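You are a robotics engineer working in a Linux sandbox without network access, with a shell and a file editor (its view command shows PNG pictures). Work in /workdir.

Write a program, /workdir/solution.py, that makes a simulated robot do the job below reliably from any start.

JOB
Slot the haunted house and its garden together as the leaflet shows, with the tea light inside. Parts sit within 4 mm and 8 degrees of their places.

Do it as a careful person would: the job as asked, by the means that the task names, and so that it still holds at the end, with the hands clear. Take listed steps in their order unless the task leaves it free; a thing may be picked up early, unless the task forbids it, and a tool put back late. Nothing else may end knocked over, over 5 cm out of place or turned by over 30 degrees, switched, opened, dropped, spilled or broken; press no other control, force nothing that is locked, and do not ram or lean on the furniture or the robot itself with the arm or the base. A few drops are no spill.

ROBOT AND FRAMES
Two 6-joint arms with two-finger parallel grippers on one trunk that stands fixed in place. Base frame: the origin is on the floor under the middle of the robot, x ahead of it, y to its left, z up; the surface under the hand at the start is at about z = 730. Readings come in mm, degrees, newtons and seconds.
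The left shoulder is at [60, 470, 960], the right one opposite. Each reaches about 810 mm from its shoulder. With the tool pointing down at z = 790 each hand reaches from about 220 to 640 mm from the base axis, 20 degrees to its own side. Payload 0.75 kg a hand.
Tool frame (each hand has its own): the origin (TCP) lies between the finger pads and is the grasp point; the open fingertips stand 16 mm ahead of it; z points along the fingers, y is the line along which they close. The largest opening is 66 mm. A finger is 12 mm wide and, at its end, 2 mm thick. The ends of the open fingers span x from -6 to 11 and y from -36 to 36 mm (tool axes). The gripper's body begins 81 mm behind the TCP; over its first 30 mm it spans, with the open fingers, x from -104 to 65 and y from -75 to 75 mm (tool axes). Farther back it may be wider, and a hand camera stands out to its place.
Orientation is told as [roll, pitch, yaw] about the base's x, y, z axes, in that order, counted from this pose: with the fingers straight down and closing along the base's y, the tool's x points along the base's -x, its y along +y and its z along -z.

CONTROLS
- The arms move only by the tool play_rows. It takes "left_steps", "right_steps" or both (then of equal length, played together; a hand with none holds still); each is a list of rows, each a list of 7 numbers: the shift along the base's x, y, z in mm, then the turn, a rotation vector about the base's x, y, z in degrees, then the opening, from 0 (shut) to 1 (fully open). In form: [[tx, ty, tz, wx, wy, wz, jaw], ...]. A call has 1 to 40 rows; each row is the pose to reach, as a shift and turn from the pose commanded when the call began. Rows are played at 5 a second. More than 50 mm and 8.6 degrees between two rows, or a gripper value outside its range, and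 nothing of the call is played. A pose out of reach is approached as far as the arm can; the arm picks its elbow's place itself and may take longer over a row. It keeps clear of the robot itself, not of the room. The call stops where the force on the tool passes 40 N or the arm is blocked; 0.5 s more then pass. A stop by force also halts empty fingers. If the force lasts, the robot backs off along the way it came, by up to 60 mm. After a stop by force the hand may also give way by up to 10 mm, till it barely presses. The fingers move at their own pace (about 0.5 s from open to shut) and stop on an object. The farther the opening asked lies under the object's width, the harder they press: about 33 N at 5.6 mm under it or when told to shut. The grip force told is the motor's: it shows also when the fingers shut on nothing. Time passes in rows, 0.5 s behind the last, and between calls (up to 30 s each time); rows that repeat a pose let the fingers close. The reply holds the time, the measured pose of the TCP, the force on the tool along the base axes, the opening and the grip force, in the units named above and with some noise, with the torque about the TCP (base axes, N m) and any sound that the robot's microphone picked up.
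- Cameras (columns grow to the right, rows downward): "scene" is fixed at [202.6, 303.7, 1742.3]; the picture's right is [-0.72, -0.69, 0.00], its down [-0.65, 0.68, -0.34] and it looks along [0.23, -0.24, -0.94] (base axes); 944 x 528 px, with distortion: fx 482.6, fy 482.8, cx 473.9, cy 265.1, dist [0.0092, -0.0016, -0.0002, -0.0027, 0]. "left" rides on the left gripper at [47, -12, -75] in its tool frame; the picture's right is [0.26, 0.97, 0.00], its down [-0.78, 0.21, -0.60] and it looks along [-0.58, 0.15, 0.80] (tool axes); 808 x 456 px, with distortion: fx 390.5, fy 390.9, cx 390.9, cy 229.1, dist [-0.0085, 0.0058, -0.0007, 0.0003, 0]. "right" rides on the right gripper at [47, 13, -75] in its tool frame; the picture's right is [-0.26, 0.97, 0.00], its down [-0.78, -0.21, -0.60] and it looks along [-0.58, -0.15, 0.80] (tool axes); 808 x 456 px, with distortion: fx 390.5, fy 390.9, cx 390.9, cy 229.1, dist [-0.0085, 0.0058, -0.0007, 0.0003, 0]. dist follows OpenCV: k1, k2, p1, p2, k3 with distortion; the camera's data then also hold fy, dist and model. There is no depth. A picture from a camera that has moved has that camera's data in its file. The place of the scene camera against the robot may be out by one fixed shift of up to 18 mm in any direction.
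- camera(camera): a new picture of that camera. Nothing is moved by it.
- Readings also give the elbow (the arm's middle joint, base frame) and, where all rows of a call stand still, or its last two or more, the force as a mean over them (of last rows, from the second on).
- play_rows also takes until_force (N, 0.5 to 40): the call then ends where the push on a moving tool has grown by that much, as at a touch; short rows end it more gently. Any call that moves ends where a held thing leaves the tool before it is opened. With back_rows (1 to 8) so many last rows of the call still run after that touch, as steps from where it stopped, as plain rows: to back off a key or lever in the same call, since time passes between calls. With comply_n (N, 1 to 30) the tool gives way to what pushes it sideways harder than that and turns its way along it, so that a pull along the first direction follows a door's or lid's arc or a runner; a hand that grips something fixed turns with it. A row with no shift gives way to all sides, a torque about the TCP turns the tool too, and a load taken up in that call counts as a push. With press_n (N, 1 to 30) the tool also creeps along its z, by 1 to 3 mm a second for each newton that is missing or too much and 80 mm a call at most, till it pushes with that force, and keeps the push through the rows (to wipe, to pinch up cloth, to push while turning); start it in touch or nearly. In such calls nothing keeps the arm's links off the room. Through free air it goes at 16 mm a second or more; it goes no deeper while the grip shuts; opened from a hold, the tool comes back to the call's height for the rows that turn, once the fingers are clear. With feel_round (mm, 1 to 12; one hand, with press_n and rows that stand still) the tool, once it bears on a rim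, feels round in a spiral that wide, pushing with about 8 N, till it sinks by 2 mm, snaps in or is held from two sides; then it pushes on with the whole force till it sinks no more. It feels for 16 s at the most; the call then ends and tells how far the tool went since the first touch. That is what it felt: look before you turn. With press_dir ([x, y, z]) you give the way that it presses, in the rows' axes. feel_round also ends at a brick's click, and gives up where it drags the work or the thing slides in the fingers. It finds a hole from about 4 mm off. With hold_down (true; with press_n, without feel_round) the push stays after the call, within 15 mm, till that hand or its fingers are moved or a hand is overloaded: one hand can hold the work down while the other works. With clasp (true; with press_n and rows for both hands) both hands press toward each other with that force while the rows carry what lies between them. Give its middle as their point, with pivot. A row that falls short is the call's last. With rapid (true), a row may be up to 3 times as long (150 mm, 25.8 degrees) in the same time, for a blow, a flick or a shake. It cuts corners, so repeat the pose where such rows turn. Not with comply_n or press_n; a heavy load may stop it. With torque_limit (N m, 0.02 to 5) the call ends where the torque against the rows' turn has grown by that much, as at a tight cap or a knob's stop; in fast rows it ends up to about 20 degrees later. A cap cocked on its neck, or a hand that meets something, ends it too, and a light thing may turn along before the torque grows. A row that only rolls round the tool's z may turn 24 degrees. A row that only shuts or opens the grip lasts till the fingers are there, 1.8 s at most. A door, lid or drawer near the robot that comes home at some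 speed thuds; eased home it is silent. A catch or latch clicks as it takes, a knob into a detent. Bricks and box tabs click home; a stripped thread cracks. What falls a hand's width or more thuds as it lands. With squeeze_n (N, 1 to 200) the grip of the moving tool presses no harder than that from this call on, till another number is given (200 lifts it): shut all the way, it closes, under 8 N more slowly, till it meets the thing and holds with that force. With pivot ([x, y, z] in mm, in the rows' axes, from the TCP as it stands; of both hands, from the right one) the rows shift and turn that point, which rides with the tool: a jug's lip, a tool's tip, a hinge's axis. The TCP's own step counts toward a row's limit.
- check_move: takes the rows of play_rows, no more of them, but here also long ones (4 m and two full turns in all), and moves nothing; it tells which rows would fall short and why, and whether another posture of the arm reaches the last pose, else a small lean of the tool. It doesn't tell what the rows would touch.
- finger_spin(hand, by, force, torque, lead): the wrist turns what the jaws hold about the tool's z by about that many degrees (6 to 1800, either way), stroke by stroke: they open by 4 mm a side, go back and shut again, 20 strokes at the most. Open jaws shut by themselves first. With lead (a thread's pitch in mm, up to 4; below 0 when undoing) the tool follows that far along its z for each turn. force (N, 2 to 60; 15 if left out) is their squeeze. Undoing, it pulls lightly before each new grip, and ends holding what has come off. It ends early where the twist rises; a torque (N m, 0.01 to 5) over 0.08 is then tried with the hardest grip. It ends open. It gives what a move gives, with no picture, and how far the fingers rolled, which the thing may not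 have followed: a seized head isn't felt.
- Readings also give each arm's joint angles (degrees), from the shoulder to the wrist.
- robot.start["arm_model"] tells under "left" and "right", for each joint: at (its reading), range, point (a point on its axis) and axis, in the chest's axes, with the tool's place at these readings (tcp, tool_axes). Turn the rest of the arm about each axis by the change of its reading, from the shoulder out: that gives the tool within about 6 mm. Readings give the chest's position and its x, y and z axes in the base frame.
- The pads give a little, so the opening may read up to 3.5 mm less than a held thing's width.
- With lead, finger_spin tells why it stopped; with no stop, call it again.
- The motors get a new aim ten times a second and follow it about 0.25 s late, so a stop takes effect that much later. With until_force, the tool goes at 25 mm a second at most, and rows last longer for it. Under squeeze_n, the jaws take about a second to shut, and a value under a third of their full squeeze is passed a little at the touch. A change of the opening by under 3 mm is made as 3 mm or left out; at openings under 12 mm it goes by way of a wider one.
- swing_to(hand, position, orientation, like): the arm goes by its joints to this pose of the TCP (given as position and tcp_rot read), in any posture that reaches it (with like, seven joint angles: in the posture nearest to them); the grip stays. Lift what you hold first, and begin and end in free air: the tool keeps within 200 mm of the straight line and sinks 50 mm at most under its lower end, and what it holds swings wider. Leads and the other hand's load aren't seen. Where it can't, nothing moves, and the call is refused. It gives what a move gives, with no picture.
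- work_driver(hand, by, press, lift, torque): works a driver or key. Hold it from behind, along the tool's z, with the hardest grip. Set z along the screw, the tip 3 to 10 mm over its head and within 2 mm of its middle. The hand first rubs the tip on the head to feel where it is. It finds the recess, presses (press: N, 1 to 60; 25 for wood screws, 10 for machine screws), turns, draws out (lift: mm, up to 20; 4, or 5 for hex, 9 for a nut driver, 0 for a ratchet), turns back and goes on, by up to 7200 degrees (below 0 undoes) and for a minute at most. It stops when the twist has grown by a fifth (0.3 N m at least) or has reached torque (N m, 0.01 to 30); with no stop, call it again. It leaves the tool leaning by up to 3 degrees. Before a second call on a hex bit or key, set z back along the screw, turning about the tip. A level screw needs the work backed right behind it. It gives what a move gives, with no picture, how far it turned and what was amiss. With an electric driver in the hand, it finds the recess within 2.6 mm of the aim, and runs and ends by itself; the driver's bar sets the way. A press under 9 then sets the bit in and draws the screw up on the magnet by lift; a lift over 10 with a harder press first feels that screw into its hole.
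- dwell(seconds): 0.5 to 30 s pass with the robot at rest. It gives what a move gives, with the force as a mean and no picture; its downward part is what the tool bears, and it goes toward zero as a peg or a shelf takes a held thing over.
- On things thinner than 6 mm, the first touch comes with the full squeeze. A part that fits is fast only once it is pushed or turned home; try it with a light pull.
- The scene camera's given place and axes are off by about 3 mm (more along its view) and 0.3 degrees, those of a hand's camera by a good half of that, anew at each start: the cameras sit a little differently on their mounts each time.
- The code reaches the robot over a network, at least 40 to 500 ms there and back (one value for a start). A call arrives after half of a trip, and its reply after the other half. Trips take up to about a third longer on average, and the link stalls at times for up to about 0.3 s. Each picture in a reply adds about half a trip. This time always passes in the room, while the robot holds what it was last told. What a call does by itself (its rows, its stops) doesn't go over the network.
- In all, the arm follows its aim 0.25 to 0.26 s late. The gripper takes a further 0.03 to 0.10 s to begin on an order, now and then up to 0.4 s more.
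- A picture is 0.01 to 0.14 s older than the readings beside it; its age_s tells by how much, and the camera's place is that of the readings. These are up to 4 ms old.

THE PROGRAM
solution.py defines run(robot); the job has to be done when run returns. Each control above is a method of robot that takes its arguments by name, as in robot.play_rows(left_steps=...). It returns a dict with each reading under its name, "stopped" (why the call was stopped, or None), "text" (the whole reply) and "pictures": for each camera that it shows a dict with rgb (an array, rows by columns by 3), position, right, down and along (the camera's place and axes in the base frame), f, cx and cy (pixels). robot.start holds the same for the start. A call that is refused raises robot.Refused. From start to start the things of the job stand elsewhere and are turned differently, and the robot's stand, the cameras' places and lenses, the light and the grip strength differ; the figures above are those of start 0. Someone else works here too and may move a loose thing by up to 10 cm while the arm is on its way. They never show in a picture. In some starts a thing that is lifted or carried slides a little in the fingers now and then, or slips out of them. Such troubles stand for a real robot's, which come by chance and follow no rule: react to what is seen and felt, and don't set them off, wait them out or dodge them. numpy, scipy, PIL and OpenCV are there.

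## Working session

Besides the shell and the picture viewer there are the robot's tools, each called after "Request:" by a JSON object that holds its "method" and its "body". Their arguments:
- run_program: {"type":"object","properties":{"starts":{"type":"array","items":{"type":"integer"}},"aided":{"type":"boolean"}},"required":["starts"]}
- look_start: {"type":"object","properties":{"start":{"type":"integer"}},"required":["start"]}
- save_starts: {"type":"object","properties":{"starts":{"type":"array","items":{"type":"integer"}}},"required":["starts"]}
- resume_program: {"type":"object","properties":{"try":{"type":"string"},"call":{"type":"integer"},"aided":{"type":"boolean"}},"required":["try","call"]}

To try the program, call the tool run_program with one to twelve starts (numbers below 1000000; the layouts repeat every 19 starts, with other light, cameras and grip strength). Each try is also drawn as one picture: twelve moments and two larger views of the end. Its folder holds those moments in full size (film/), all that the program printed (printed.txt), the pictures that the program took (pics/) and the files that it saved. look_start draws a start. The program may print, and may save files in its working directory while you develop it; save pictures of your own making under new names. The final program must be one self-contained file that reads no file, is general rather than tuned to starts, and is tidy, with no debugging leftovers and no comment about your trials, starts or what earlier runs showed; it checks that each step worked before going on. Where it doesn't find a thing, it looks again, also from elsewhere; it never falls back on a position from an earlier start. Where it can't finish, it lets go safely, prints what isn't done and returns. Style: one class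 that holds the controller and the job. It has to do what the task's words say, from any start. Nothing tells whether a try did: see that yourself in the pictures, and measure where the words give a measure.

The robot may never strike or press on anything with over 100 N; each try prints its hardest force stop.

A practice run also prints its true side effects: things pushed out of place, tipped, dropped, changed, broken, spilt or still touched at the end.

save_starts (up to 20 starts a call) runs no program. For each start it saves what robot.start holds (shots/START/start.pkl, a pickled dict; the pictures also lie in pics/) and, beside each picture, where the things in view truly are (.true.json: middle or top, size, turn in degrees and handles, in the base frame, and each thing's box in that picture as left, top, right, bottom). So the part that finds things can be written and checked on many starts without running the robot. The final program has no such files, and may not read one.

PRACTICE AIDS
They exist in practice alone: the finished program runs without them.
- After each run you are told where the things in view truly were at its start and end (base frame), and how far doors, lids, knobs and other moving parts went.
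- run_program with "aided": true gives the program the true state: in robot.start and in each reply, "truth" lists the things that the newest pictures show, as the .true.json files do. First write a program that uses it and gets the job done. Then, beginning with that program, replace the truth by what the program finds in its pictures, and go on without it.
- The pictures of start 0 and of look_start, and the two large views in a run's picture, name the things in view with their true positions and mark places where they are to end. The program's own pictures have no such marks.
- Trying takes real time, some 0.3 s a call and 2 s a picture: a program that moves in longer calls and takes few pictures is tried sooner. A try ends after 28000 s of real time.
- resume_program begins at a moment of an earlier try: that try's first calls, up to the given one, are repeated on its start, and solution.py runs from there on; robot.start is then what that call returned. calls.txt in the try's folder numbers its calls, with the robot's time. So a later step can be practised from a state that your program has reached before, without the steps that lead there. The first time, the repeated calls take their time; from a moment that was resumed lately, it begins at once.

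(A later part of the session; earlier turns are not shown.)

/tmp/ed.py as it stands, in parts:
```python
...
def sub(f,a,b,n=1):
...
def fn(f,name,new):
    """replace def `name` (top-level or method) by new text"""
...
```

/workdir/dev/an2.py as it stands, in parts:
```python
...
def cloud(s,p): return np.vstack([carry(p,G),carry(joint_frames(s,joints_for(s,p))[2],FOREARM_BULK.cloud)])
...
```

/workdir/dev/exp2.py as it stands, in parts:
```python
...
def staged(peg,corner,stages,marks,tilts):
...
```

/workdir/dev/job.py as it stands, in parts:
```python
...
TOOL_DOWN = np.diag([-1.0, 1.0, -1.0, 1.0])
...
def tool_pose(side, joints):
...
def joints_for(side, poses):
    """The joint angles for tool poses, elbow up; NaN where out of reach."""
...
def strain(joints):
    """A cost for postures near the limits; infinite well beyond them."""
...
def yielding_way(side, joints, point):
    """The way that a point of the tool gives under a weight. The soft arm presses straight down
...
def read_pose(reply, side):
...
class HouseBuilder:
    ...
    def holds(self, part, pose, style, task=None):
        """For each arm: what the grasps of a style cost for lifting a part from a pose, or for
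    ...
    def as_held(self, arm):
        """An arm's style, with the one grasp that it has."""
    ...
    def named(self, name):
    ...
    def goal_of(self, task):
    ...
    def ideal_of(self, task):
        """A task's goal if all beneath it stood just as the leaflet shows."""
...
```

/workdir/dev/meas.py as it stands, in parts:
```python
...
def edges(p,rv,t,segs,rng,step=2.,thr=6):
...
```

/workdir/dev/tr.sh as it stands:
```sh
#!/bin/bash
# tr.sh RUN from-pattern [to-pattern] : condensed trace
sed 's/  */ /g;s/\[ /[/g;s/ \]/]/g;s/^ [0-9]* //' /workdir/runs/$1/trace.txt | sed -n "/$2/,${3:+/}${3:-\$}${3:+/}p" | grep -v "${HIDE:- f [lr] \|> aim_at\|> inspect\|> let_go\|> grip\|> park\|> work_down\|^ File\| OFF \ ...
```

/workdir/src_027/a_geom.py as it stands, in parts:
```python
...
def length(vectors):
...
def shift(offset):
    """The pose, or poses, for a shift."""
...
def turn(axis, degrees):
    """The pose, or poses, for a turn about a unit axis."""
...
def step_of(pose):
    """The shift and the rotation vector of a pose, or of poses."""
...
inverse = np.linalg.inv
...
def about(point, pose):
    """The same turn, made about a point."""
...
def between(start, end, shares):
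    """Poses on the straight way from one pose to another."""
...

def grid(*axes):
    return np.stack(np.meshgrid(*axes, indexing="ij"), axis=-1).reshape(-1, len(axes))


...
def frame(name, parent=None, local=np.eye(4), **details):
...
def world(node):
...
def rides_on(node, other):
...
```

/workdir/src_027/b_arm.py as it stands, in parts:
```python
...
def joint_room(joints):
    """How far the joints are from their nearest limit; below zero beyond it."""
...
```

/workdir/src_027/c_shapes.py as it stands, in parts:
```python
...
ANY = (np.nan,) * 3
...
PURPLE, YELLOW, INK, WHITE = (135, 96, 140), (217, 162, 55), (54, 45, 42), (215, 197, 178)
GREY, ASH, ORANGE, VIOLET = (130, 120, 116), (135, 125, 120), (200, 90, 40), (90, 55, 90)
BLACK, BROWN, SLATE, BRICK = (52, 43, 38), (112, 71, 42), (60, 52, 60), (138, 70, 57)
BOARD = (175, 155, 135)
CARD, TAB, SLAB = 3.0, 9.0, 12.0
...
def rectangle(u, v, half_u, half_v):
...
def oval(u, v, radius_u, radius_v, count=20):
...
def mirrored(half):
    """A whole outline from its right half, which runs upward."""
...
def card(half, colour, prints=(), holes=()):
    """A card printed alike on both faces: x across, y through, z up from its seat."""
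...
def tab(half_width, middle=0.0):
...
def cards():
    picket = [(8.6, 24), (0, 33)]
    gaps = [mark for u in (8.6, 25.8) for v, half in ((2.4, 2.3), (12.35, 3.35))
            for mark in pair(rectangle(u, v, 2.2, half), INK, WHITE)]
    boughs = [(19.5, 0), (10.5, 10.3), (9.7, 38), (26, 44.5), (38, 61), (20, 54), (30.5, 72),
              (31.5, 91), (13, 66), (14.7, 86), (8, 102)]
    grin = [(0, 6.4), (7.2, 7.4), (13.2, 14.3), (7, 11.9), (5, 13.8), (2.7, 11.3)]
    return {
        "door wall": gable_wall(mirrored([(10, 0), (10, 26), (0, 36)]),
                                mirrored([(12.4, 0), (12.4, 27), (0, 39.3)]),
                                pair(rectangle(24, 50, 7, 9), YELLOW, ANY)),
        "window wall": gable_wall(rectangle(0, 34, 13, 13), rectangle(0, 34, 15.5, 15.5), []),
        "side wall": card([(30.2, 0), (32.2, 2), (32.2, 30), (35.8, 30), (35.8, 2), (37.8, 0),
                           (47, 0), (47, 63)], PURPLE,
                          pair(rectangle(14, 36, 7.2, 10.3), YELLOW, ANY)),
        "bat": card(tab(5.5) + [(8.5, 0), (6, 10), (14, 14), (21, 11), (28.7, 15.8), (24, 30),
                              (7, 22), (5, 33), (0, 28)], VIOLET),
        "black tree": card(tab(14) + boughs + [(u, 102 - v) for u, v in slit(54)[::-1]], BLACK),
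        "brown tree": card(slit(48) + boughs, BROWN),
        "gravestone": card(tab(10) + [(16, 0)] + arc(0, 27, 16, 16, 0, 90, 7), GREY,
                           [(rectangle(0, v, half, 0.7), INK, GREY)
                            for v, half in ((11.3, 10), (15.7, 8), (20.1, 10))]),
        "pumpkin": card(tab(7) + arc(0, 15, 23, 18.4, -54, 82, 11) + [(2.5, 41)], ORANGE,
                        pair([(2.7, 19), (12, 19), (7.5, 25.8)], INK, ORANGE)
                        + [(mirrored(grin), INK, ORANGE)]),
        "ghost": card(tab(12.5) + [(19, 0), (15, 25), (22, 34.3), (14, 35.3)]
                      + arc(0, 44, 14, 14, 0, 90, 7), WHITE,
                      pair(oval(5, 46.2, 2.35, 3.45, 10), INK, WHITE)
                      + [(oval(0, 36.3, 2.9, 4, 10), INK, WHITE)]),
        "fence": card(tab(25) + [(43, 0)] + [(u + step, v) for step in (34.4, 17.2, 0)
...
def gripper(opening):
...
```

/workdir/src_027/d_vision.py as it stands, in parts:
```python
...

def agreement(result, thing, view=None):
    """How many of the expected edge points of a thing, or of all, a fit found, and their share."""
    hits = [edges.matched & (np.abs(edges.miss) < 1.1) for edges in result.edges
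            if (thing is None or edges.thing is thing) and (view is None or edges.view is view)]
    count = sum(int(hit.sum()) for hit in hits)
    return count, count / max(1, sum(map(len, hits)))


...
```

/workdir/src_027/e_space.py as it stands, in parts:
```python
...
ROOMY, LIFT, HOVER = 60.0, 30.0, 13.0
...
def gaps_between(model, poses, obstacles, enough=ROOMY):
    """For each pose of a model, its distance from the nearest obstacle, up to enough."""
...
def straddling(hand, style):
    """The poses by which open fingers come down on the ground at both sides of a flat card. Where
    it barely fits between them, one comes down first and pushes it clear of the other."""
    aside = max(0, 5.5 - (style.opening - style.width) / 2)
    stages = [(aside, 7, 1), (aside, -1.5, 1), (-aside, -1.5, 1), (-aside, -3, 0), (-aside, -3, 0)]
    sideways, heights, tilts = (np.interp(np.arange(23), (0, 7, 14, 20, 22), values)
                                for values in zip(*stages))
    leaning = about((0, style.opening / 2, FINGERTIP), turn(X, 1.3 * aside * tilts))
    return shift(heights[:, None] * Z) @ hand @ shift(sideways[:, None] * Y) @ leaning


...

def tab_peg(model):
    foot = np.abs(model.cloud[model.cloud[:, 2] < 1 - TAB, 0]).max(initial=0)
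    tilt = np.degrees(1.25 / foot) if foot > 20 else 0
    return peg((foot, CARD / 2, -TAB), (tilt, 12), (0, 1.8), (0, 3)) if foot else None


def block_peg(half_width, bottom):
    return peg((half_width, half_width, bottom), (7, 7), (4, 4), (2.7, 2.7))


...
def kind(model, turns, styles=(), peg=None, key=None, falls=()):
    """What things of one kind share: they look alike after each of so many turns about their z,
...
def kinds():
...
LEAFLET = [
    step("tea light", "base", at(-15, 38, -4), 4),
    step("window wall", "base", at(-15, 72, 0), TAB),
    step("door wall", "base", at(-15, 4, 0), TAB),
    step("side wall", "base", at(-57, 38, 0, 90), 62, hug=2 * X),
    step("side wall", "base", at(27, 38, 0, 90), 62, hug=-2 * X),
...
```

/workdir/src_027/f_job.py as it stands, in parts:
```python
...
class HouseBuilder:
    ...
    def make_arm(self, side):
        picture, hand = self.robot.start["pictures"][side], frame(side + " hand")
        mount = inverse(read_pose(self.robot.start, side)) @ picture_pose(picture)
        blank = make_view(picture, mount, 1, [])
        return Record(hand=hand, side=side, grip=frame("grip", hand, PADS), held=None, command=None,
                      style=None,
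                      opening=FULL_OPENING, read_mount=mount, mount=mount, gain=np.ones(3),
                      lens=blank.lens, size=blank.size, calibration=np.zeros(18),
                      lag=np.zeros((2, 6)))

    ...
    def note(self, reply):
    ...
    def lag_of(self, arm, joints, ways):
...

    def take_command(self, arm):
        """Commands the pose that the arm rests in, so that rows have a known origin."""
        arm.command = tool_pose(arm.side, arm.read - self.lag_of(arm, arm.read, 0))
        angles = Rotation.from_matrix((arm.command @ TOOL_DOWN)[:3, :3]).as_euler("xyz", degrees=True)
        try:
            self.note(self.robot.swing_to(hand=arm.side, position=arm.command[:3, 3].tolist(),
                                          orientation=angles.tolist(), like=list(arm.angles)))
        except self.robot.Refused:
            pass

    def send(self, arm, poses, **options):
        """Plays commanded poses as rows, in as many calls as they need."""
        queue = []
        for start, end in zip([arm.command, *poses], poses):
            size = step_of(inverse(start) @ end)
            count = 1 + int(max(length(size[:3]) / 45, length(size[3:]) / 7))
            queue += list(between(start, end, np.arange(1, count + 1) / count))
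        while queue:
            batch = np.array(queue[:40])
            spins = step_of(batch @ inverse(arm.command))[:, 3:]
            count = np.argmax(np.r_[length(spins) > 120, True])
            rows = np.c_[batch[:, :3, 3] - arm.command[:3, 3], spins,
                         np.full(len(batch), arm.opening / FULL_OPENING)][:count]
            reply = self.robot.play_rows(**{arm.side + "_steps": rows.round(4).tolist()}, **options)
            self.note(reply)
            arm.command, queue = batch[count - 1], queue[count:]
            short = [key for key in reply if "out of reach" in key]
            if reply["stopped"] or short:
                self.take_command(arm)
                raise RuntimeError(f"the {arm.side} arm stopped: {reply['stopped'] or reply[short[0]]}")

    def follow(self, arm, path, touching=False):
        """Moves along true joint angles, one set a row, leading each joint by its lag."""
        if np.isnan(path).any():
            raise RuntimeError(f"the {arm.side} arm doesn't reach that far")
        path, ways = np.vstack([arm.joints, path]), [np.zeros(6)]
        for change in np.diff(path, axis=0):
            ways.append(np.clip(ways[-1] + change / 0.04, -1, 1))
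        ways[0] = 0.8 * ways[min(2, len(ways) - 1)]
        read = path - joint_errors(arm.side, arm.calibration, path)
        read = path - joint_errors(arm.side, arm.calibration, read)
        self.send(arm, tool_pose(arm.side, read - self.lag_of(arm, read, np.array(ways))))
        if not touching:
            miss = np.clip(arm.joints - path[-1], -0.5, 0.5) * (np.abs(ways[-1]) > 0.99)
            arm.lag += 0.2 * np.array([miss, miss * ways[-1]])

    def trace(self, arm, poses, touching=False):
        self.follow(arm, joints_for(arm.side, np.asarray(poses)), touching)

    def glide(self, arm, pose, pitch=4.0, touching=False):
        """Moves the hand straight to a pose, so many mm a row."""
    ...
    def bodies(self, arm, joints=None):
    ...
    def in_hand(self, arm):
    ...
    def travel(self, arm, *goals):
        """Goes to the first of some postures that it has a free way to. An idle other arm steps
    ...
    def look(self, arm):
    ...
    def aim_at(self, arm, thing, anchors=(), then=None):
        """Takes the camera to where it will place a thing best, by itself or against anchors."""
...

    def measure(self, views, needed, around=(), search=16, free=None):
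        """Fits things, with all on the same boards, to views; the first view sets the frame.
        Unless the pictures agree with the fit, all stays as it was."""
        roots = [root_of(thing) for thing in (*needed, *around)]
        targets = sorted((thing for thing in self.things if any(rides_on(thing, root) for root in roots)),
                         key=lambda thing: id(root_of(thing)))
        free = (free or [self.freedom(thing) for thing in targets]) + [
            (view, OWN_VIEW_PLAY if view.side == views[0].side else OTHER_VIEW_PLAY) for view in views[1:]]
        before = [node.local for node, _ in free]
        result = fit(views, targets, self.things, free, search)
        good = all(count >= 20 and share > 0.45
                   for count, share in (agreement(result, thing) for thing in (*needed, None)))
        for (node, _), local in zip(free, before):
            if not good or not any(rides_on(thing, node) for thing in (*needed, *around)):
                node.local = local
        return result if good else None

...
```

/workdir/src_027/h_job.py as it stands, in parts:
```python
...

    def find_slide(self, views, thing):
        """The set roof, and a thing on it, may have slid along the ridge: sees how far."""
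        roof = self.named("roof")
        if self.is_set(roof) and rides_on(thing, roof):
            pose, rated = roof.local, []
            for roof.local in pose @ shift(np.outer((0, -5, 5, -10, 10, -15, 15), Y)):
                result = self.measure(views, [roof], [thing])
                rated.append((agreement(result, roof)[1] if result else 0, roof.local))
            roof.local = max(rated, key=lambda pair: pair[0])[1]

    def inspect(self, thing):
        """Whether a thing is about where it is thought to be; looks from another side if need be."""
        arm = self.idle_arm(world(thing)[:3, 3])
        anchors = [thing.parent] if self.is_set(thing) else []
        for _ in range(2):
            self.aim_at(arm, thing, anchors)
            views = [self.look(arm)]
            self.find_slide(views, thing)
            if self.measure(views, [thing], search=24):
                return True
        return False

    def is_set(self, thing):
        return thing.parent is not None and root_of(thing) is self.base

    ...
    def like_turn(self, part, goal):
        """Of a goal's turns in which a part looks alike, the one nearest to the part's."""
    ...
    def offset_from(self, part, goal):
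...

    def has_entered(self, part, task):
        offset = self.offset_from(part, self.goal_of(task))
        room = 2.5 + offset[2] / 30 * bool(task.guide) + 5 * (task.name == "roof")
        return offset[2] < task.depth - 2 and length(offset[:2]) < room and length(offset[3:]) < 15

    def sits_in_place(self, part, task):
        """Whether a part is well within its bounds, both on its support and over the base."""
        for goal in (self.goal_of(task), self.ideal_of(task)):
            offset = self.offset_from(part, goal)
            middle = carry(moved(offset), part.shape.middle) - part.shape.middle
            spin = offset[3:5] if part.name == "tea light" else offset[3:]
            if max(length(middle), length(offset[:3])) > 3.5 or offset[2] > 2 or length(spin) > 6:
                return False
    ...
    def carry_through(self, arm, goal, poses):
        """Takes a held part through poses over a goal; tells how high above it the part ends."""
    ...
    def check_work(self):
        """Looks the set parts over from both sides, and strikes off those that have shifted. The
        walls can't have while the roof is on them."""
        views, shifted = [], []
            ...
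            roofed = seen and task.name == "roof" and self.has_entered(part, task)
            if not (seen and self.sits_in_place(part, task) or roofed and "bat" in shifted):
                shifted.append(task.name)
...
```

```bash
cd /workdir; HIDE="> inspect\|> let_go\| OFF " W=190 dev/tr.sh 027_start80 "TASK 15" | head -90; ls runs/027_start80/snap
```

```text
c535 TASK 15 fence cpu 121
c535 > set_part fence
c535 > keep_track fence
c535 > aim_at left fence
c536 f l 22 miss [4.9 0.1 -3.6] [0.24 1.08 -0.66 1.36 -0.49 -1.8] q [-7 17 138 82 39 -67] F [-2.4, -0.3, 0.9] w 65.8
c537 M150 ok [177] 432/0.97 | fence 147/0.93 [-0.2 0.3 -0.4 -0.3 -0.2 0.2] | rack 242/0.99 [0.1 -0.7 -0.9 0. -0. -0.]
c537 > advance fence fence
c537 PLAN fence left straight 1.1 tcp [2. 0. 27.] dir [0. 0. -1.]
c537 > grip left fence 
c539 f l 29 miss [4. 0.7 -2.] [-0.13 1.02 -1.3 -0.35 0.82 -0.42] q [16 23 109 0 48 108] F [1.4, 0.0, 2.1] w 18.6
c540 M151 ok [178] 78/0.91 | fence 44/0.92 [0.7 -0. 0.4 0.3 -0.1 -0.1] | rack 34/0.89 [-0.5 0.8 0.3 0.1 0.1 0.]
c541 f l 11 miss [5.2 2.2 -1.8] [-0.35 0.86 -1.16 -0.49 0.41 -0.12] q [16 28 110 0 43 108] F [1.4, 0.3, 1.7] w 18.6
c542 > lift left rack
c543 f l 30 miss [1.9 1.2 -9.1] [-0.02 1.87 -1.01 -0.61 0.14 0.31] q [16 26 108 -1 48 108] F [-1.0, -0.2, -3.1] w 1.8
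c544 M152 ok [179] 38/0.93 | rack 38/0.93 [3.7 0.4 -0.4 0. -0. -0.8]
c544 > seat left fence
c544 > park right
c545 f r 33 miss [-0.2 0.5 -0.8] [0.18 0.03 0.12 -0.1 -0.14 0.] q [26 -11 106 0 85 26] F [0.3, -0.6, 0.8] w 7.7
c547 f l 42 miss [1.1 1.2 1.7] [-0.03 -0.9 1.36 -0.46 -1.57 -0.06] q [60 38 84 0 57 -16] F [0.9, -0.4, 2.7] w 1.8
c547 > aim_at right fence
c549 f r 24 miss [-0.3 -1.2 -0.7] [0.04 -0.14 0.37 -0.26 -0.15 0.13] q [86 15 103 -40 36 149] F [0.0, -1.0, 1.9] w 65.9
c551 M153 ok [180, 181] 1499/0.87 | fence 41/0.93 138/0.89 [-2.2 -0.7 1.7 -0. 1.1 0.1] | base 116/0.91 601/0.93 [-0.1 1.4 -0.3 0.1 0.1 0.]
c551 grip left [1.89 -0.65 -1.74 0.02 1.05 -0.1]
c551 > feel_in left
c552 f l 16 miss [2.3 0.5 3.4] [-0.14 -1.06 1.33 -0.34 -1.73 -0.06] q [60 40 85 0 53 -16] F [-0.4, 0.4, 8.6] w 1.8
c552 at [0.7 2.6 9.3 0.7 -1.3 -0.1] aim [0. 0. 6. 0. 0. 0.]
c553 ODD play_rows {'the left tool went since the first touch': [-2.1, 6.8, -0.2]}
c556 M154 ok [182, 183] 1420/0.86 | fence 30/0.94 126/0.88 [-0.3 -0. 0.3 0.1 1.5 -0.] | base 70/0.96 580/0.91 [-0.1 -0.1 -0.2 0. 0. -0.]
c556 grip left [1.72 -0.68 -2.02 -0.05 2.54 -0.05]
c556 > feel_in left
c557 f l 16 miss [-1.7 -1.2 6.8] [0.29 -1.01 0.42 -0.13 0.05 0.71] q [60 39 85 1 53 -16] F [-0.2, 0.2, 0.8] w 1.8
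c557 at [1. -1.9 12.8 0.2 -0.5 0.3] aim [0. 0. 6. 0. 0. 0.]
c558 ODD play_rows {'stopped': 'stopped in row 3 (left hand): it sank and bears again, or is held from two sides; the commanded pose is now the measured one', 'the left tool went 
c561 M155 ok [184, 185] 1292/0.84 | fence 26/0.84 105/0.91 [-0.2 0.1 -0. 0.1 0.6 0.] | base 95/0.98 526/0.89 [-0. -0.3 0.2 -0. -0. 0.]
c561 grip left [1.71 -0.65 -2.01 -0.11 3.16 -0.09]
c561 > feel_in left
c562 f l 16 miss [-0.2 -1.6 8.5] [-0. -1.07 0.14 0.34 0.3 0.01] q [59 38 86 2 52 -17] F [0.2, -0.8, 2.0] w 1.8
c562 at [1.8 -0.6 14.5 -0.1 -0.7 0.2] aim [0. 0. 6. 0. 0. 0.]
c563 ODD play_rows {'the left tool went since the first touch': [-2.8, 5.2, 0.1]}
c566 M156 ok [186, 187] 1317/0.84 | fence 28/0.88 109/0.89 [-0.2 -0. 0.1 -0.1 0.8 -0.] | base 73/0.99 537/0.91 [-0.2 0.1 -0.2 0. 0.1 -0.]
c566 grip left [1.62 -0.67 -2.12 -0.05 3.93 -0.05]
c566 > feel_in left
c567 f l 16 miss [0. -1.1 8.1] [0.02 -1.02 0.12 0.14 0.39 0.6] q [59 38 87 2 51 -17] F [1.0, -0.9, 2.1] w 1.8
c567 at [1.3 -0.3 14.1 -0. -0.5 0.6] aim [0. 0. 6. 0. 0. 0.]
c568 ODD play_rows {'the left tool went since the first touch': [-4.9, 7.6, 0.0]}
c571 M157 ok [188, 189] 1339/0.84 | fence 25/0.78 106/0.88 [-0.2 -0. 0.1 -0. 0.8 -0.1] | base 79/0.98 544/0.87 [-0.2 -0. -0.2 0. 0. 0.]
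c571 grip left [1.54 -0.69 -2.18 -0.04 4.7 0.02]
c571 > feel_in left
c572 f l 16 miss [0.1 -0.4 6.7] [0.01 -0.76 -0.09 -0.01 0.72 0.15] q [59 38 87 2 50 -17] F [-0.9, -0.2, 1.0] w 1.8
c572 at [0.5 0. 12.7 0. -0.1 0.1] aim [0. 0. 6. 0. 0. 0.]
c573 ODD play_rows {'stopped': 'stopped in row 3 (left hand): it sank and bears again, or is held from two sides; the commanded pose is now the measured one', 'the left tool went 
c574 > work_down left fence
c575 f l 11 miss [-0.8 0.8 6.1] [-0.02 -0.86 0.26 0.15 0.6 0.04] q [59 39 88 2 49 -17] F [0.0, -0.6, 1.6] w 1.8
c575 at [-0.9 -0.6 3.6 -0.1 -0. 0.1] aim [0. 0. -2.5 0. 0. 0.]
c577 M158 ok [190, 191] 1266/0.83 | fence 25/0.83 105/0.90 [-0.3 -0. 0.1 -0.2 1.4 0.] | base 70/1.00 540/0.90 [-0.5 -0.5 0.2 0. -0. 0.1]
c577 grip left [1.39 -0.66 -2.21 0.16 6.08 -0.02]
c577 > work_down left fence
c578 f l 11 miss [-0.3 0.9 3.4] [-0.02 -0.53 0.23 -0.02 0.31 0.43] q [59 38 89 2 47 -17] F [0.3, 1.1, 0.0] w 1.8
c578 at [-0.9 -0.1 0.9 -0. 0. 0.4] aim [0. 0. -2.5 0. 0. 0.]
c580 M159 ok [192, 193] 1269/0.83 | fence 24/0.80 95/0.87 [-0.2 0. -0. 0. 0.2 0.1] | base 61/0.92 558/0.90 [0.1 0.2 0.2 -0. 0. 0.2]
c580 grip left [1.57 -0.62 -2.22 0.12 6.25 -0.16]
c581 f l 2 miss [-0.5 1.5 0.3] [-0.01 -0.09 0.08 -0.11 0.38 0.11] q [59 38 89 2 47 -17] F [-0.2, 1.6, -2.3] w 1.8
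c583 f l 13 miss [0.4 -0.3 -0.1] [0.07 0.18 -0.32 -0.27 0.31 0.71] q [59 34 89 2 52 -16] F [0.9, -1.0, -3.4] w 18.9
c584 M160 ok [194] 1448/0.84 | fence 132/0.84 [0.7 -1.9 -1.3 -3.9 0.2 -0.3] | base 630/0.88 [0.9 -1. -1.1 0. -0.1 0.]
c584 TASK 16 fence cpu 128
c584 > set_part fence
c584 > keep_track fence
c584 > aim_at left fence
c586 f l 23 miss [1.4 -1.2 6.7] [-0.06 -0.71 -0.33 0.19 0.46 -0.01] q [37 26 96 -6 63 12] F [0.3, 0.3, 2.3] w 65.8
c587 M161 ok [195] 475/0.99 | fence 135/0.99 [0.8 -1.2 0.2 -0.3 -0.2 -0.2] | rack 340/0.99 [1.4 0.8 0.2 -0.2 -0.1 -0.1]
c587 > advance fence fence
c587 PLAN fence left straight 4.4 tcp [1. 0. 31.] dir [0.5 0. -0.87]
c587 > grip left fence 
c589 f l 22 miss [-0.9 -1.2 3.9] [0.06 -0.52 0.09 0.13 0.41 0.15] q [20 27 107 44 43 -101] F [0.3, 0.3, 1.8] w 18.9
c590 M162 ok [196] 130/0.96 | fence 27/0.84 [-0.7 0.6 0.5 0.1 0. 0.2] | rack 103/1.00 [-0.6 -0.7 0.6 0.1 0. 0.]
c591 f l 11 miss [1.3 -0.7 3.3] [-0.07 -0.32 -0.15 0.1 0.29 0.13] q [20 32 107 48 40 -107] F [0.2, 0.1, 2.3] w 18.9
c592 > lift left rack
c593 f l 30 miss [-1. 0.2 -1.1] [0.09 -0.02 0.25 -0.04 -0.26 0.46] q [20 28 108 45 42 -102] F [0.0, -0.8, -3.2] w 2.2
c594 M163 ok [197] 102/1.00 | rack 102/1.00 [0. -0. 0.5 0.1 -0. -0.]
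c594 > seat left fence
c594 > park right
c595 f r 21 miss [-0.2 1.4 0.2] [0.06 0.17 -0.2 0.31 0.18 0.36] q [26 -11 106 0 85 26] F [2.4, 1.7, 0.1] w 65.9
c596 f l 29 miss [0.5 -1.2 4.6] [-0.02 -0.25 -0.33 0.11 0.33 0.07] q [62 56 53 10 42 -19] F [-3.2, 5.9, 1.9] w 2.2
c596 > aim_at right fence
c597 f r 18 miss [-0.7 0.8 0.9] [0.08 -0.11 -0.09 0.22 -0. -0.03] q [76 0 130 -37 36 97] F [-0.1, 0.1, 2.8] w 65.9
c599 M164 ok [198, 199] 1335/0.83 | fence 37/0.84 134/0.77 [-1.3 -0.9 -9.5 -0.4 -3.1 -0.2] | base 122/0.85 449/0.89 [-0.5 1.2 1.5 -0. 0.1 -0.1]
c599 grip left [6.92 -0.8 6.86 0.42 -3.1 0.02]
c599 > feel_in left
c600 f l 16 miss [-2.3 -0.8 2.6] [0.27 -0.35 0.19 -0.26 0.12 0.75] q [63 60 46 7 48 -16] F [-2.3, 4.4, 3.7] w 2.2
c600 at [0.2 -2.6 8.6 -0.1 0. 0.3] aim [0. 0. 6. 0. 0. 0.]
cal_c38.pkl
chk_c609.pkl
end_c618.pkl
seek_c334.pkl
t00_c65.pkl
t01_c114.pkl
t02_c136.pkl
t03_c162.pkl
t04_c194.pkl
t05_c234.pkl
t06_c260.pkl
t07_c299.pkl
t08_c329.pkl
t09_c360.pkl
t10_c385.pkl
t11_c418.pkl
t12_c450.pkl
t13_c475.pkl
t14_c513.pkl
t15_c535.pkl
t16_c584.pkl
```

```bash
cd /workdir; grep -c REFUSED runs/02[47]_*/trace.txt | tr '\n' ' '; sed 's/  */ /g;s/\[ /[/g' runs/027_start80/trace.txt | grep -a ' f l \|ODD\|TASK\|REFUSED' | sed -n '/TASK 12/,/TASK 15/p' | cut -c1-260
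```

```text
runs/024_start57/trace.txt:0 runs/024_start59/trace.txt:0 runs/024_start60/trace.txt:0 runs/024_start62/trace.txt:0 runs/024_start64/trace.txt:0 runs/024_start65/trace.txt:0 runs/024_start66/trace.txt:0 runs/024_start67/trace.txt:0 runs/024_start68/trace.txt:0 runs/024_start69/trace.txt:0 runs/024_start73/trace.txt:0 runs/024_start74/trace.txt:0 runs/027_start57/trace.txt:0 runs/027_start59/trace.txt:0 runs/027_start64/trace.txt:0 runs/027_start65/trace.txt:0 runs/027_start69/trace.txt:0 runs/027_start75/trace.txt:0 runs/027_start77/trace.txt:0 runs/027_start78/trace.txt:0 runs/027_start80/trace.txt:0 runs/027_start82/trace.txt:0 runs/027_start85/trace.txt:0 runs/027_start91/trace.txt:0  1174 c450 TASK 12 gravestone cpu 109
 1210 c463 f l 16 miss [1.4 0.6 2.7] [-0.09 -0.27 -0.05 0.6 0.18 -0.29] q [75 34 90 -83 22 -155] F [0.8, 0.2, -2.5] w 65.8
 1218 c467 ODD play_rows {'stopped': 'stopped in row 3 (right hand): it sank and bears again, or is held from two sides; the commanded pose is now the measured one', 'the right tool wen
 1228 c475 TASK 13 pumpkin cpu 113
 1268 c489 f l 54 miss [1.6 1.2 -7.1] [0.08 0.19 1.18 -0.63 -1.56 -0.57] q [26 -11 107 -1 83 25] F [1.1, -0.6, 1.9] w 65.8
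 1281 c491 f l 21 miss [2.8 3.1 -7.7] [-0.64 0.79 0.41 0.61 -1. -1.7 ] q [18 42 87 50 80 -98] F [-3.8, 1.6, 0.4] w 65.8
 1302 c495 ODD play_rows {'the right tool went since the first touch': [-3.3, -9.2, -0.1]}
 1324 c500 ODD play_rows {'the right tool went since the first touch': [-1.7, -4.0, -0.1]}
 1337 c505 ODD play_rows {'stopped': 'stopped in row 3 (right hand): it sank and bears again, or is held from two sides; the commanded pose is now the measured one', 'the right tool wen
 1349 c513 TASK 14 ghost cpu 118
 1385 c525 f l 14 miss [1.5 0.9 -4.2] [-0.38 0.87 0.42 2.29 0.12 -3.21] q [28 30 121 83 50 -123] F [-2.6, 1.5, 1.6] w 65.8
 1397 c535 TASK 15 fence cpu 121
```

```bash
cd /workdir; sed 's/  */ /g;s/\[ /[/g' runs/027_start80/trace.txt | grep -a ' f l \|ODD\|TASK\|REFUSED' | sed -n '/TASK 10/,/TASK 13/p' | cut -c1-200; sed -n '455,492p' runs/027_start80/calls.txt | cut -c1-260
```

```text
 999 c385 TASK 10 brown tree cpu 103
 1033 c397 f l 29 miss [-1.9 -0.8 0.1] [0.11 -0.3 0.28 0.29 -0.05 -0.1 ] q [26 -11 106 0 85 26] F [2.3, -1.1, 2.0] w 65.8
 1044 c399 f l 19 miss [-0.5 -1.8 2.1] [0.1 -0.06 -0.24 -0.07 -0.07 0.19] q [72 20 96 -61 46 29] F [-1.0, 2.4, 1.1] w 65.8
 1084 c418 TASK 11 gravestone cpu 105
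 1114 c429 f l 19 miss [-0.8 0.1 1.1] [0.05 -0.33 0.12 -0.01 -0.05 -0.24] q [26 -11 106 0 85 25] F [3.6, -2.1, 0.5] w 65.8
 1133 c433 f l 65 miss [-0.1 0.8 -0.8] [-0.15 -0.05 0.08 -0.66 -0.38 0.72] q [66 35 107 -147 16 -169] F [-1.5, 3.6, 1.2] w 65.8
 1155 c437 ODD play_rows {'the right tool went since the first touch': [-6.0, -8.3, -0.2]}
 1164 c442 ODD play_rows {'stopped': 'stopped in row 3 (right hand): it sank and bears again, or is held from two sides; the commanded pose is now the measured one', 'the right tool wen
 1174 c450 TASK 12 gravestone cpu 109
 1210 c463 f l 16 miss [1.4 0.6 2.7] [-0.09 -0.27 -0.05 0.6 0.18 -0.29] q [75 34 90 -83 22 -155] F [0.8, 0.2, -2.5] w 65.8
 1218 c467 ODD play_rows {'stopped': 'stopped in row 3 (right hand): it sank and bears again, or is held from two sides; the commanded pose is now the measured one', 'the right tool wen
 1228 c475 TASK 13 pumpkin cpu 113
455 1187.0 s play_rows
456 1191.2 s play_rows
457 1191.3 s camera
458 1194.4 s play_rows
459 1195.2 s play_rows
460 1202.2 s play_rows
461 1202.2 s camera
462 1205.4 s play_rows
463 1209.6 s play_rows
464 1209.7 s camera
465 1209.8 s camera
466 1214.2 s play_rows
467 1217.6 s play_rows
468 1218.3 s swing_to
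469 1221.3 s play_rows
470 1221.4 s camera
471 1221.5 s camera
472 1223.1 s play_rows
473 1224.1 s play_rows
474 1228.3 s play_rows
475 1228.4 s camera
476 1229.7 s play_rows
477 1233.8 s play_rows
478 1233.9 s camera
479 1236.3 s play_rows
480 1241.7 s play_rows
481 1244.0 s play_rows
482 1244.1 s camera
483 1247.2 s play_rows
484 1248.2 s play_rows
485 1255.0 s play_rows
486 1255.0 s camera
487 1260.3 s play_rows
488 1264.7 s play_rows
489 1267.9 s play_rows
490 1274.9 s play_rows
491 1280.7 s play_rows
492 1280.8 s camera
```

```bash
cd /workdir; cat > /tmp/miss.py <<'E'
import re,glob,sys,numpy as np
sys.path.insert(0,'/workdir/dev');import job as J
for d in sorted(glob.glob('/workdir/runs/02[47]_*')):
    L=[re.sub(r' +',' ',l).replace('[ ','[').replace(' ]',']').strip() for l in open(d+'/trace.txt',errors='ignore')]
    out={'l':[], 'r':[]}
    for i,l in enumerate(L):
        if 'ODD' in l:
            for s,n in (('l','left'),('r','right')):
                if n in l: out[s].append('S')
        m=re.search(r'c(\d+) f ([lr]) (\d+) miss \[(.*?)\] \[(.*?)\] q \[(.*?)\]',l)
        if m:
            q=np.array(m.group(6).split(),float);miss=np.array(m.group(4).split(),float)
            room=float(J.joint_room(q))
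            free='> aim_at' in L[i-1] or '> park' in L[i-1]
            if room<3: out[m.group(2)].append('[%d]'%room)
            if free: out[m.group(2)].append('%d'%min(9,np.linalg.norm(miss)) if np.linalg.norm(miss)>=4 else '.')
    for s in out:
        t=''.join(out[s])
        if re.search(r'[.S][4-9]|\[',t): print(d[-11:],s,t)
E
python3 /tmp/miss.py | cut -c1-200
```

```text
024_start57 r ............[1].....................
024_start59 r ...[2]........[2][-8]..[1][0][0][0][0]....
024_start60 l .........4......4.............
024_start60 r .[1]....................................
024_start62 l [-3]...............................[2]......4......
024_start64 l .............4[2]......[-3]....[-2]9[-3]..................[0][-3][-1]
024_start64 r ........................[1].........................
024_start65 r ............[-2][-2][1][-2].....[0]
024_start66 l ......................[2][2].............[0]......
024_start66 r ........................[2][1][-4][-4][-1]................
024_start67 l ......[-2][-2][2]...[1][0][0][-1][-1][1][1][1][1][0][0][0][0]...........4.......................
024_start67 r .[1][1][-4]....................4..............[0].....
024_start68 l [-4][-4]..[-1][1][2][2]......[2][2][2].................................
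024_start69 r .[1].........................
024_start73 l .6....[2][1][1]................5...............
024_start73 r ...........................[2]....4............
024_start74 l [-5]..........................................
024_start74 r ............................5......4......
027_start57 r ........5.57.S..................6.....
027_start59 l ............S......[1][1].............[2].[2]......5.6....5S84..5
027_start59 r .................[2].....S.SSSSSSSSSSSS.SS.SSSSS.4...S4.........
027_start64 l .4.SS...........4....................4....4.5...5...5.......4...............
027_start64 r ................SSSS.....SS....SSSSSS....SS...SSSSS.[2][2][0]
027_start65 l ....S...S.[1][-1][1][2][2][1][1].........................SSSSS
027_start65 r ..............SSSS4..SSSSSS...S..4
027_start69 l ....S.................[0].[-1][-1]...4...
027_start69 r ........6.4.....4.4....SSSSSSSSSSSSS
027_start75 l [-3][-2].....S...........................[-1].........54...
027_start75 r ........4.....S.......S....S..........
027_start77 l ............445[-1]..497SSSSSS4...S5SS....
027_start77 r ....4...............S..S.S..44..54S[1][2]..4.4..
027_start78 l [-1][-3]...S......[2][2]..................84...7.[-2][-4][2].64[2]
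027_start78 r ......754545..47[-1][-4][-2].SSSSSSSSSS
027_start80 l ....S.............[-1]..7846SSSSS6S...
027_start82 l [-1][-1]....S.S.........444.......[2]468S..4.....
027_start82 r .....5.4....45SS5.6...S.S..........4...........................
027_start85 l .....S.SSSS.........................[-1][-1][-5]....S.......
027_start85 r .............S......S...S.[2]S[-2][-2][2].............4.5....4...
027_start91 l .....S......4...4..4..S9.....
027_start91 r ................S......S..S...4........
```

```bash
cd /workdir; cat > /tmp/miss2.py <<'E'
import re,glob,sys,numpy as np
from collections import defaultdict
R=defaultdict(list)
for d in sorted(glob.glob('/workdir/runs/02[47]_*')):
    L=[re.sub(r' +',' ',l).replace('[ ','[').replace(' ]',']').strip() for l in open(d+'/trace.txt',errors='ignore')]
    since={'l':set(),'r':set()}
    for i,l in enumerate(L):
        if 'ODD' in l:
            s='l' if 'left' in l else 'r';o='r' if s=='l' else 'l'
            since[s]={'own'};since[o].add('stop' if "'stopped'" in l else 'feel')
        m=re.search(r'c(\d+) f ([lr]) (\d+) miss \[(.*?)\] \[(.*?)\] q \[(.*?)\]',l)
        if m and ('> aim_at' in L[i-1] or '> park' in L[i-1]):
            miss=np.array(m.group(4).split(),float)
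            R[d[14:17],tuple(sorted(since[m.group(2)]))].append(miss);since[m.group(2)]=set()
for k,v in sorted(R.items()): v=np.array(v);print(k,len(v),'mean',v.mean(0).round(1),'rms',np.sqrt((v**2).sum(1).mean()).round(1))
E
python3 /tmp/miss2.py
```

```text
('024', ()) 839 mean [ 0.1  0.  -0. ] rms 1.8
('024', ('feel',)) 2 mean [ 0.1 -0.1 -0.1] rms 0.8
('024', ('own',)) 2 mean [-0.2  0.6  0.4] rms 1.0
('027', ()) 734 mean [0.1 0.  0.1] rms 2.4
('027', ('feel',)) 19 mean [0.3 0.2 1. ] rms 2.4
('027', ('feel', 'stop')) 15 mean [ 0.6 -0.2  0.9] rms 3.7
('027', ('own',)) 59 mean [ 0.1  0.1 -0.3] rms 2.8
('027', ('stop',)) 39 mean [ 0.3 -0.1  2.2] rms 4.3
```

```bash
cd /workdir; cat > /tmp/e28.py <<'E'
import sys;sys.path.insert(0,'/workdir/dev')
from ed import *
# shapes
sub('c_shapes.py','''BOARD = (175, 155, 135)''','''BOARD, MOSS = (175, 155, 135), (48, 100, 46)''')
sub('c_shapes.py','''        "bat": card(tab(5.5) + [(8.5, 0), (6, 10), (14, 14), (21, 11), (28.7, 15.8), (24, 30),
                              (7, 22), (5, 33), (0, 28)], VIOLET),''','''        "bat": card(tab(5.5) + [(8.5, 0), (6, 9), (14, 13), (21, 10), (28.7, 14.8), (24, 29),
                                (7, 21), (5, 32), (0, 27)], VIOLET),''')
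sub('c_shapes.py','''                           [(rectangle(0, v, half, 0.7), INK, GREY)
                            for v, half in ((11.3, 10), (15.7, 8), (20.1, 10))]),''','''                           [(mirrored(moss), MOSS, ANY), (oval(0, 31, 5, 5, 12), INK, GREY)]
                           + [(rectangle(0, v, half, 0.7), INK, GREY)
                              for v, half in ((11, 10), (15.5, 8), (20, 10))]),''')
sub('c_shapes.py','''    return {
        "door wall"''','''    moss = [(0, -2.8), (10, -3.5), (10, 0), (16, 0), (16, 4), (13, 5.7), (10, 6), (7, 5.3), (4, 3),
            (0, 2.9)]
    return {
        "door wall"''')
# pegs
fn('e_space.py','tab_peg','''
def tab_peg(model):
    foot = np.abs(model.cloud[model.cloud[:, 2] < 1 - TAB, 0]).max(initial=0)
    if not foot:
        return None
    return peg((foot, CARD / 2, -TAB), (min(7, np.degrees(1.25 / foot)), 12), (2, 2.2), (6, 8))
''')
sub('e_space.py','(7, 7), (4, 4), (2.7, 2.7))','(7, 7), (4, 4), (4.5, 4.5))')
fn('e_space.py','nesting','''
def nesting(peg, corner, slant=0 * Z, sweep=1.0):
    """The poses over its hole's rim by which a peg comes down, slides against one side and then
    into the corner, and rights itself. Below the rim they slant, to press straight."""
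    (in_x, in_y), (over_x, over_y) = np.array([-peg.inset, peg.overrun * sweep]) * corner
    stages = [(0, 0, HOVER, 0), (in_x, in_y, 3, 1), (in_x, in_y, -2.5, 1), (in_x, over_y, -3, 1),
              (over_x, 0.4 * over_y, -4, 1), (-over_x / 4, 0, -6, 0.3), (0, 0, -6, 0)]
    steps = staged(stages, (0, 5, 10, 20, 28, 33, 36))
    tilts = steps[:, 3:] * peg.tilts * corner
    return (shift(steps[:, :3] + np.maximum(0, -steps[:, 2:3]) * slant)
            @ about(peg.toe * (*corner, 1), turn(X, -tilts[:, 1]) @ turn(Y, tilts[:, 0])))
''')
sub('e_space.py','''    sideways, heights, tilts = (np.interp(np.arange(23), (0, 7, 14, 20, 22), values)
                                for values in zip(*stages))
''','''    sideways, heights, tilts = staged(stages, (0, 7, 14, 20, 22)).T
''')
sub('a_geom.py','''def grid(*axes):''','''def staged(stages, rows):
    """Rows of numbers that pass through stages, each in its given row."""
    return np.array([np.interp(np.arange(rows[-1] + 1), rows, values) for values in zip(*stages)]).T


def grid(*axes):''')
# vision
fn('d_vision.py','agreement','''
def hits_of(result, thing=None, view=None):
    """Which of the expected edge points a fit found: of one thing or all, in one view or all."""
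    return np.concatenate([np.zeros(0, bool)] + [
        edges.matched & (np.abs(edges.miss) < 1.1) for edges in result.edges
        if (thing is None or edges.thing is thing) and (view is None or edges.view is view)])


def agreement(result, thing=None, view=None):
    """How many of the expected edge points a fit found, and their share."""
    hits = hits_of(result, thing, view)
    return hits.sum(), hits.sum() / max(1, len(hits))
''')
sub('f_job.py','''search=16, free=None):
        """Fits things, with all on the same boards, to views; the first view sets the frame.
        Unless the pictures agree with the fit, all stays as it was."""''','''search=16, free=None, strict=False):
        """Fits things, with all on the same boards, to views; the first view sets the frame.
        Unless the pictures agree with the fit (if strict: each one on the base), all stays as it
        was."""''')
sub('f_job.py','''        for (node, _), local in zip(free, before):
''','''        for hits in (hits_of(result, self.base, view) for view in views if strict):
            good = good and (len(hits) < 40 or hits.mean() > 0.55)
        for (node, _), local in zip(free, before):
''')
# arm command
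fn('f_job.py','take_command','''
    def take_command(self, arm):
        """Commands the pose that the arm rests in, so that rows have a known origin."""
        pose = tool_pose(arm.side, arm.read - self.lag_of(arm, arm.read, 0))
        angles = Rotation.from_matrix((pose @ TOOL_DOWN)[:3, :3]).as_euler("xyz", degrees=True)
        try:
            self.note(self.robot.swing_to(hand=arm.side, position=pose[:3, 3].tolist(),
                                          orientation=angles.tolist(), like=list(arm.angles)))
            arm.command = pose
        except self.robot.Refused as refusal:
            print(f"The {arm.side} arm keeps its command: {refusal}")
''')
sub('f_job.py','''held=None, command=None,
                      style=None,
''','''held=None,
                      style=None, command=read_pose(self.robot.start, side),
''')
sub('f_job.py','''                self.take_command(arm)
                raise RuntimeError(f"the {arm.side} arm stopped''','''                arm.command = read_pose(reply, arm.side)
                for each in self.arms:
                    self.take_command(each)
                raise RuntimeError(f"the {arm.side} arm stopped''')
sub('f_job.py','''            arm.lag += 0.2 * np.array([miss, miss * ways[-1]])
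''','''            arm.lag += 0.2 * np.array([miss, miss * ways[-1]])
            if length((world(arm.hand) - tool_pose(arm.side, path[-1]))[:3, 3]) > 4:
                self.take_command(arm)
''')
H='h_job.py'
fn(H,'find_slide','''
    def find_slide(self, views, thing):
        """The set roof, and a thing on it, may have slid along the ridge: sees how far."""
        base, roof = self.base, self.named("roof")
        if self.is_set(roof) and rides_on(thing, roof):
            rest, seat, rated = base.local, roof.local, []
            for slide in (0, -5, 5, -10, 10, -15, 15):
                base.local, roof.local = rest, seat @ shift(slide * Y)
                result = self.measure(views, [roof])
                rated.append((agreement(result)[0] - abs(slide) if result else 0, base.local, roof.local))
            _, base.local, roof.local = max(rated, key=lambda rating: rating[0])
''')
fn(H,'watch','''
    def anchor_of(self, part, task):
        """What a part has to be placed against: its guide till it has entered, or its support."""
        return self.named(task.guide if task.guide and not self.has_entered(part, task) else task.on)

    def watch(self, arm, task):
        """Places a held part against its support, with both cameras."""
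        part, anchor = arm.held, self.anchor_of(arm.held, task)
        for search, strict in ((16, True), (30, True), (16, False)):
            views = [self.look(arm), self.look(arm.other)]
            self.find_slide(views, anchor)
            if self.measure(views, [part, anchor], [self.named(task.guide or task.on)], search,
                            strict=strict):
                return
            self.aim_at(arm.other, part, [anchor])
        raise RuntimeError(f"the {part.name} isn't seen over the {anchor.name}")
''')
fn(H,'has_entered','''
    def has_entered(self, part, task):
        offset = self.offset_from(part, self.goal_of(task))
        room = 5 + offset[2] / 30 * bool(task.guide) + 5 * (task.name == "roof")
        return (offset[2] < task.depth - min(3.5, 0.4 * task.depth) and length(offset[:2]) < room
                and length(offset[3:]) < 15)

    def slide_of(self, task):
        """How far the roof, with a task's part, stands from its place along the ridge."""
        roof_task = next(other for other in LEAFLET if other.name == "roof")
        return task.slides * self.offset_from(self.named("roof"), self.goal_of(roof_task))[1]
''')
sub(H,'''                return False
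        return True

    # ---- taking hold''','''                return False
        return abs(self.slide_of(task)) < 3

    # ---- taking hold''')
fn(H,'nest','''
    def slant_of(self, arm, goal):
        """How far a command has to go aside for each mm below a top, to press straight on it."""
        way = yielding_way(arm.side, arm.joints, self.in_hand(arm)[:3, 3]) @ goal[:3, :3]
        return Z - way / way[2]

    def nest(self, arm, goal, task, attempt):
        """Works the held part's foot into its hole, by the handiest corner or by the next one.
        Tells whether it has sunk."""
        part, obstacles = arm.held, self.obstacles(arm.held) + self.bodies(arm.other)
        rim, peg = goal @ shift(task.depth * Z), part.kind.peg

        def cost(corner):
            poses = rim @ nesting(peg, corner)[(5, 20, 28), :]
            hands = poses @ inverse(self.in_hand(arm))
            gap = min(gaps_between(gripper(round(arm.width)), hands, obstacles, 10).min(),
                      7 + gaps_between(part.shape, poses[:1], obstacles, 10)[0])
            lever = abs(inverse(self.in_hand(arm))[0, 3] - corner[0] * peg.toe[0])
            return strain(joints_for(arm.side, hands)).sum() + 12 / max(0.1, gap) + lever / 30

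        rated = sorted((cost(corner), corner) for corner in itertools.product((-1, 1), repeat=2))
        handy = [corner for price, corner in rated if price <= rated[0][0] + 6]
        sweep = (0.6 if task.slides else 1) * (1 + min(attempt, 3) / 8)
        poses = nesting(peg, handy[attempt % len(handy)], self.slant_of(arm, goal), sweep)
        lead = between(inverse(rim) @ world(part), poses[0], (0, 0.5))
        return self.carry_through(arm, rim, np.vstack([lead, poses])) < -1.5
''')
fn(H,'feel_in','''
    def route(self, part, task, rises):
        """The poses of a part at some heights on its way in, in the frame of its goal."""
        goal = mouth = self.like_turn(part, self.goal_of(task))
        if task.guide:
            mouth = self.like_turn(part, world(self.named(task.guide)) @ turn(Z, 90))
        hug = world(self.base)[:3, :3] @ task.hug @ goal[:3, :3]
        return (between(np.eye(4), inverse(goal) @ mouth, np.clip(rises / 40, 0, 1))
                @ shift(np.outer(rises, Z) + np.outer(np.clip((50 - rises) / 20, 0, 1), hug)))

    def wiggle(self, arm, goal, task, radius):
        """Eases a stuck part off, and presses it on again while it circles."""
        rise, ease = (inverse(goal) @ world(arm.held))[2, 3], min(3, task.depth / 4)
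        stages = [(0, 0), (-ease, 0), (-ease, radius / 2), (4, radius), (4, radius), (4, 0)]
        sinks, sways = staged(stages, (0, 3, 6, 16, 31, 36)).T
        circling = turn(Z, 30 * np.arange(len(sways)))[:, :3, 0] * sways[:, None]
        self.carry_through(arm, goal, shift(circling + np.outer(sinks.clip(0), self.slant_of(arm, goal)))
                           @ self.route(arm.held, task, rise - sinks))
''')
fn(H,'work_down','''
    def work_down(self, arm, goal, task):
        """Lowers the held part in short stretches for as long as it sinks."""
        rise = aim = (inverse(goal) @ world(arm.held))[2, 3]
        while -2 < aim > rise - 7:
            aim = max(rise - 11, -3)
            rises = np.linspace(rise - 1, aim, 11)
            pressing = shift(np.outer((-rises).clip(0), self.slant_of(arm, goal)))
            rise = self.carry_through(arm, goal, pressing @ self.route(arm.held, task, rises))
''')
fn(H,'seat','''
    def press_on(self, arm, task, twist, attempt):
        """Takes a held part as far into its place as it will go."""
        part, goal = arm.held, self.like_turn(arm.held, self.goal_of(task))
        if self.has_entered(part, task):
            if attempt:
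                self.wiggle(arm, goal, task, min(1.5 + attempt, 4.5) * (0.6 if task.slides else 1))
        elif not part.kind.peg:
            rises = np.r_[np.arange(self.offset_from(part, goal)[2] - task.depth, 0, 6), 8, 8, 6, 4]
            self.carry_through(arm, goal, self.route(part, task, task.depth + rises))
        elif not self.nest(arm, self.goal_of(task) @ twist, task, attempt):
            return
        self.work_down(arm, goal, task)

    def seat(self, arm, task):
        """Brings a held part over its place and works it home, while the other hand watches."""
        part, home = arm.held, False
        twist = self.holds(part, self.goal_of(task), self.as_held(arm), task)[arm.side].twists[0]
        if not self.has_entered(part, task):
            hover = shift((task.depth + HOVER) * Z) @ self.goal_of(task) @ twist
            self.travel(arm, joints_for(arm.side, hover @ inverse(self.in_hand(arm))))
        self.aim_at(arm.other, part, [self.anchor_of(part, task)])
        self.watch(arm, task)
        for attempt in range(7):
            before = self.offset_from(part, self.goal_of(task))[2]
            if home:
                self.true_up(arm, task)
            else:
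                self.press_on(arm, task, twist, attempt)
            self.glide(arm, world(arm.hand), touching=True)
            self.watch(arm, task)
            rise = self.offset_from(part, self.goal_of(task))[2]
            home = self.has_entered(part, task) and rise < (2.2 if abs(rise - before) < 0.8 else 1.2)
            if home and abs(self.slide_of(task)) < (1.6 if attempt < 3 else 2.5):
                return
        raise RuntimeError(f"the {part.name} doesn't go home")
''')
fn(H,'true_up','''
    def true_up(self, arm, task):
        """Slides the roof along its ridge, by itself or by the part in its chimney."""
        aim, goal = shift(0.5 * Z) @ world(arm.hand), self.like_turn(arm.held, self.ideal_of(task))
        for _ in range(5):
            miss = self.offset_from(arm.held, goal)[1]
            if abs(miss) < 0.5:
                return
            aim = shift(-miss * goal[:3, 1]) @ aim
            self.glide(arm, aim, 1, True)
''')
sub(H,'''            if not (seen and self.sits_in_place(part, task) or roofed and "bat" in shifted):''','''            if not (seen and self.sits_in_place(part, task) or roofed and "bat" in shifted):''')
E
cp -r src src_027b; python3 /tmp/e28.py && python3 dev/build.py && cd dev && python3 -c "
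import job as J,numpy as np
k=J.kinds()
for n in ('bat','gravestone','fence','door wall','cap'): print(n,k[n].peg)
p=J.nesting(k['bat'].peg,(1,1),np.array([.3,0,0]));print(J.step_of(p)[[0,5,10,20,28,33,36]].round(1))
"
```

```text
bat namespace(toe=array([ 4.75,  1.5 , -9.  ]), tilts=array([ 7, 12]), inset=array([2. , 2.2]), overrun=array([6, 8]))
gravestone namespace(toe=array([ 8.5,  1.5, -9. ]), tilts=array([ 7, 12]), inset=array([2. , 2.2]), overrun=array([6, 8]))
fence namespace(toe=array([23.5,  1.5, -9. ]), tilts=array([ 3.04764785, 12.        ]), inset=array([2. , 2.2]), overrun=array([6, 8]))
door wall namespace(toe=array([32.25,  1.5 , -9.  ]), tilts=array([ 2.22076665, 12.        ]), inset=array([2. , 2.2]), overrun=array([6, 8]))
cap namespace(toe=array([13, 13, -9]), tilts=array([7, 7]), inset=array([4, 4]), overrun=array([4.5, 4.5]))
[[  0.    0.   13.    0.    0.    0. ]
 [ -0.9  -0.2   3.6 -12.    7.   -0.7]
 [ -0.1  -0.2  -1.9 -12.    7.   -0.7]
 [  0.   10.   -2.4 -12.    7.   -0.7]
 [  8.3   5.2  -3.4 -12.    7.   -0.7]
 [  0.6   0.6  -5.8  -3.6   2.1  -0.1]
 [  1.8   0.   -6.    0.    0.    0. ]]
```

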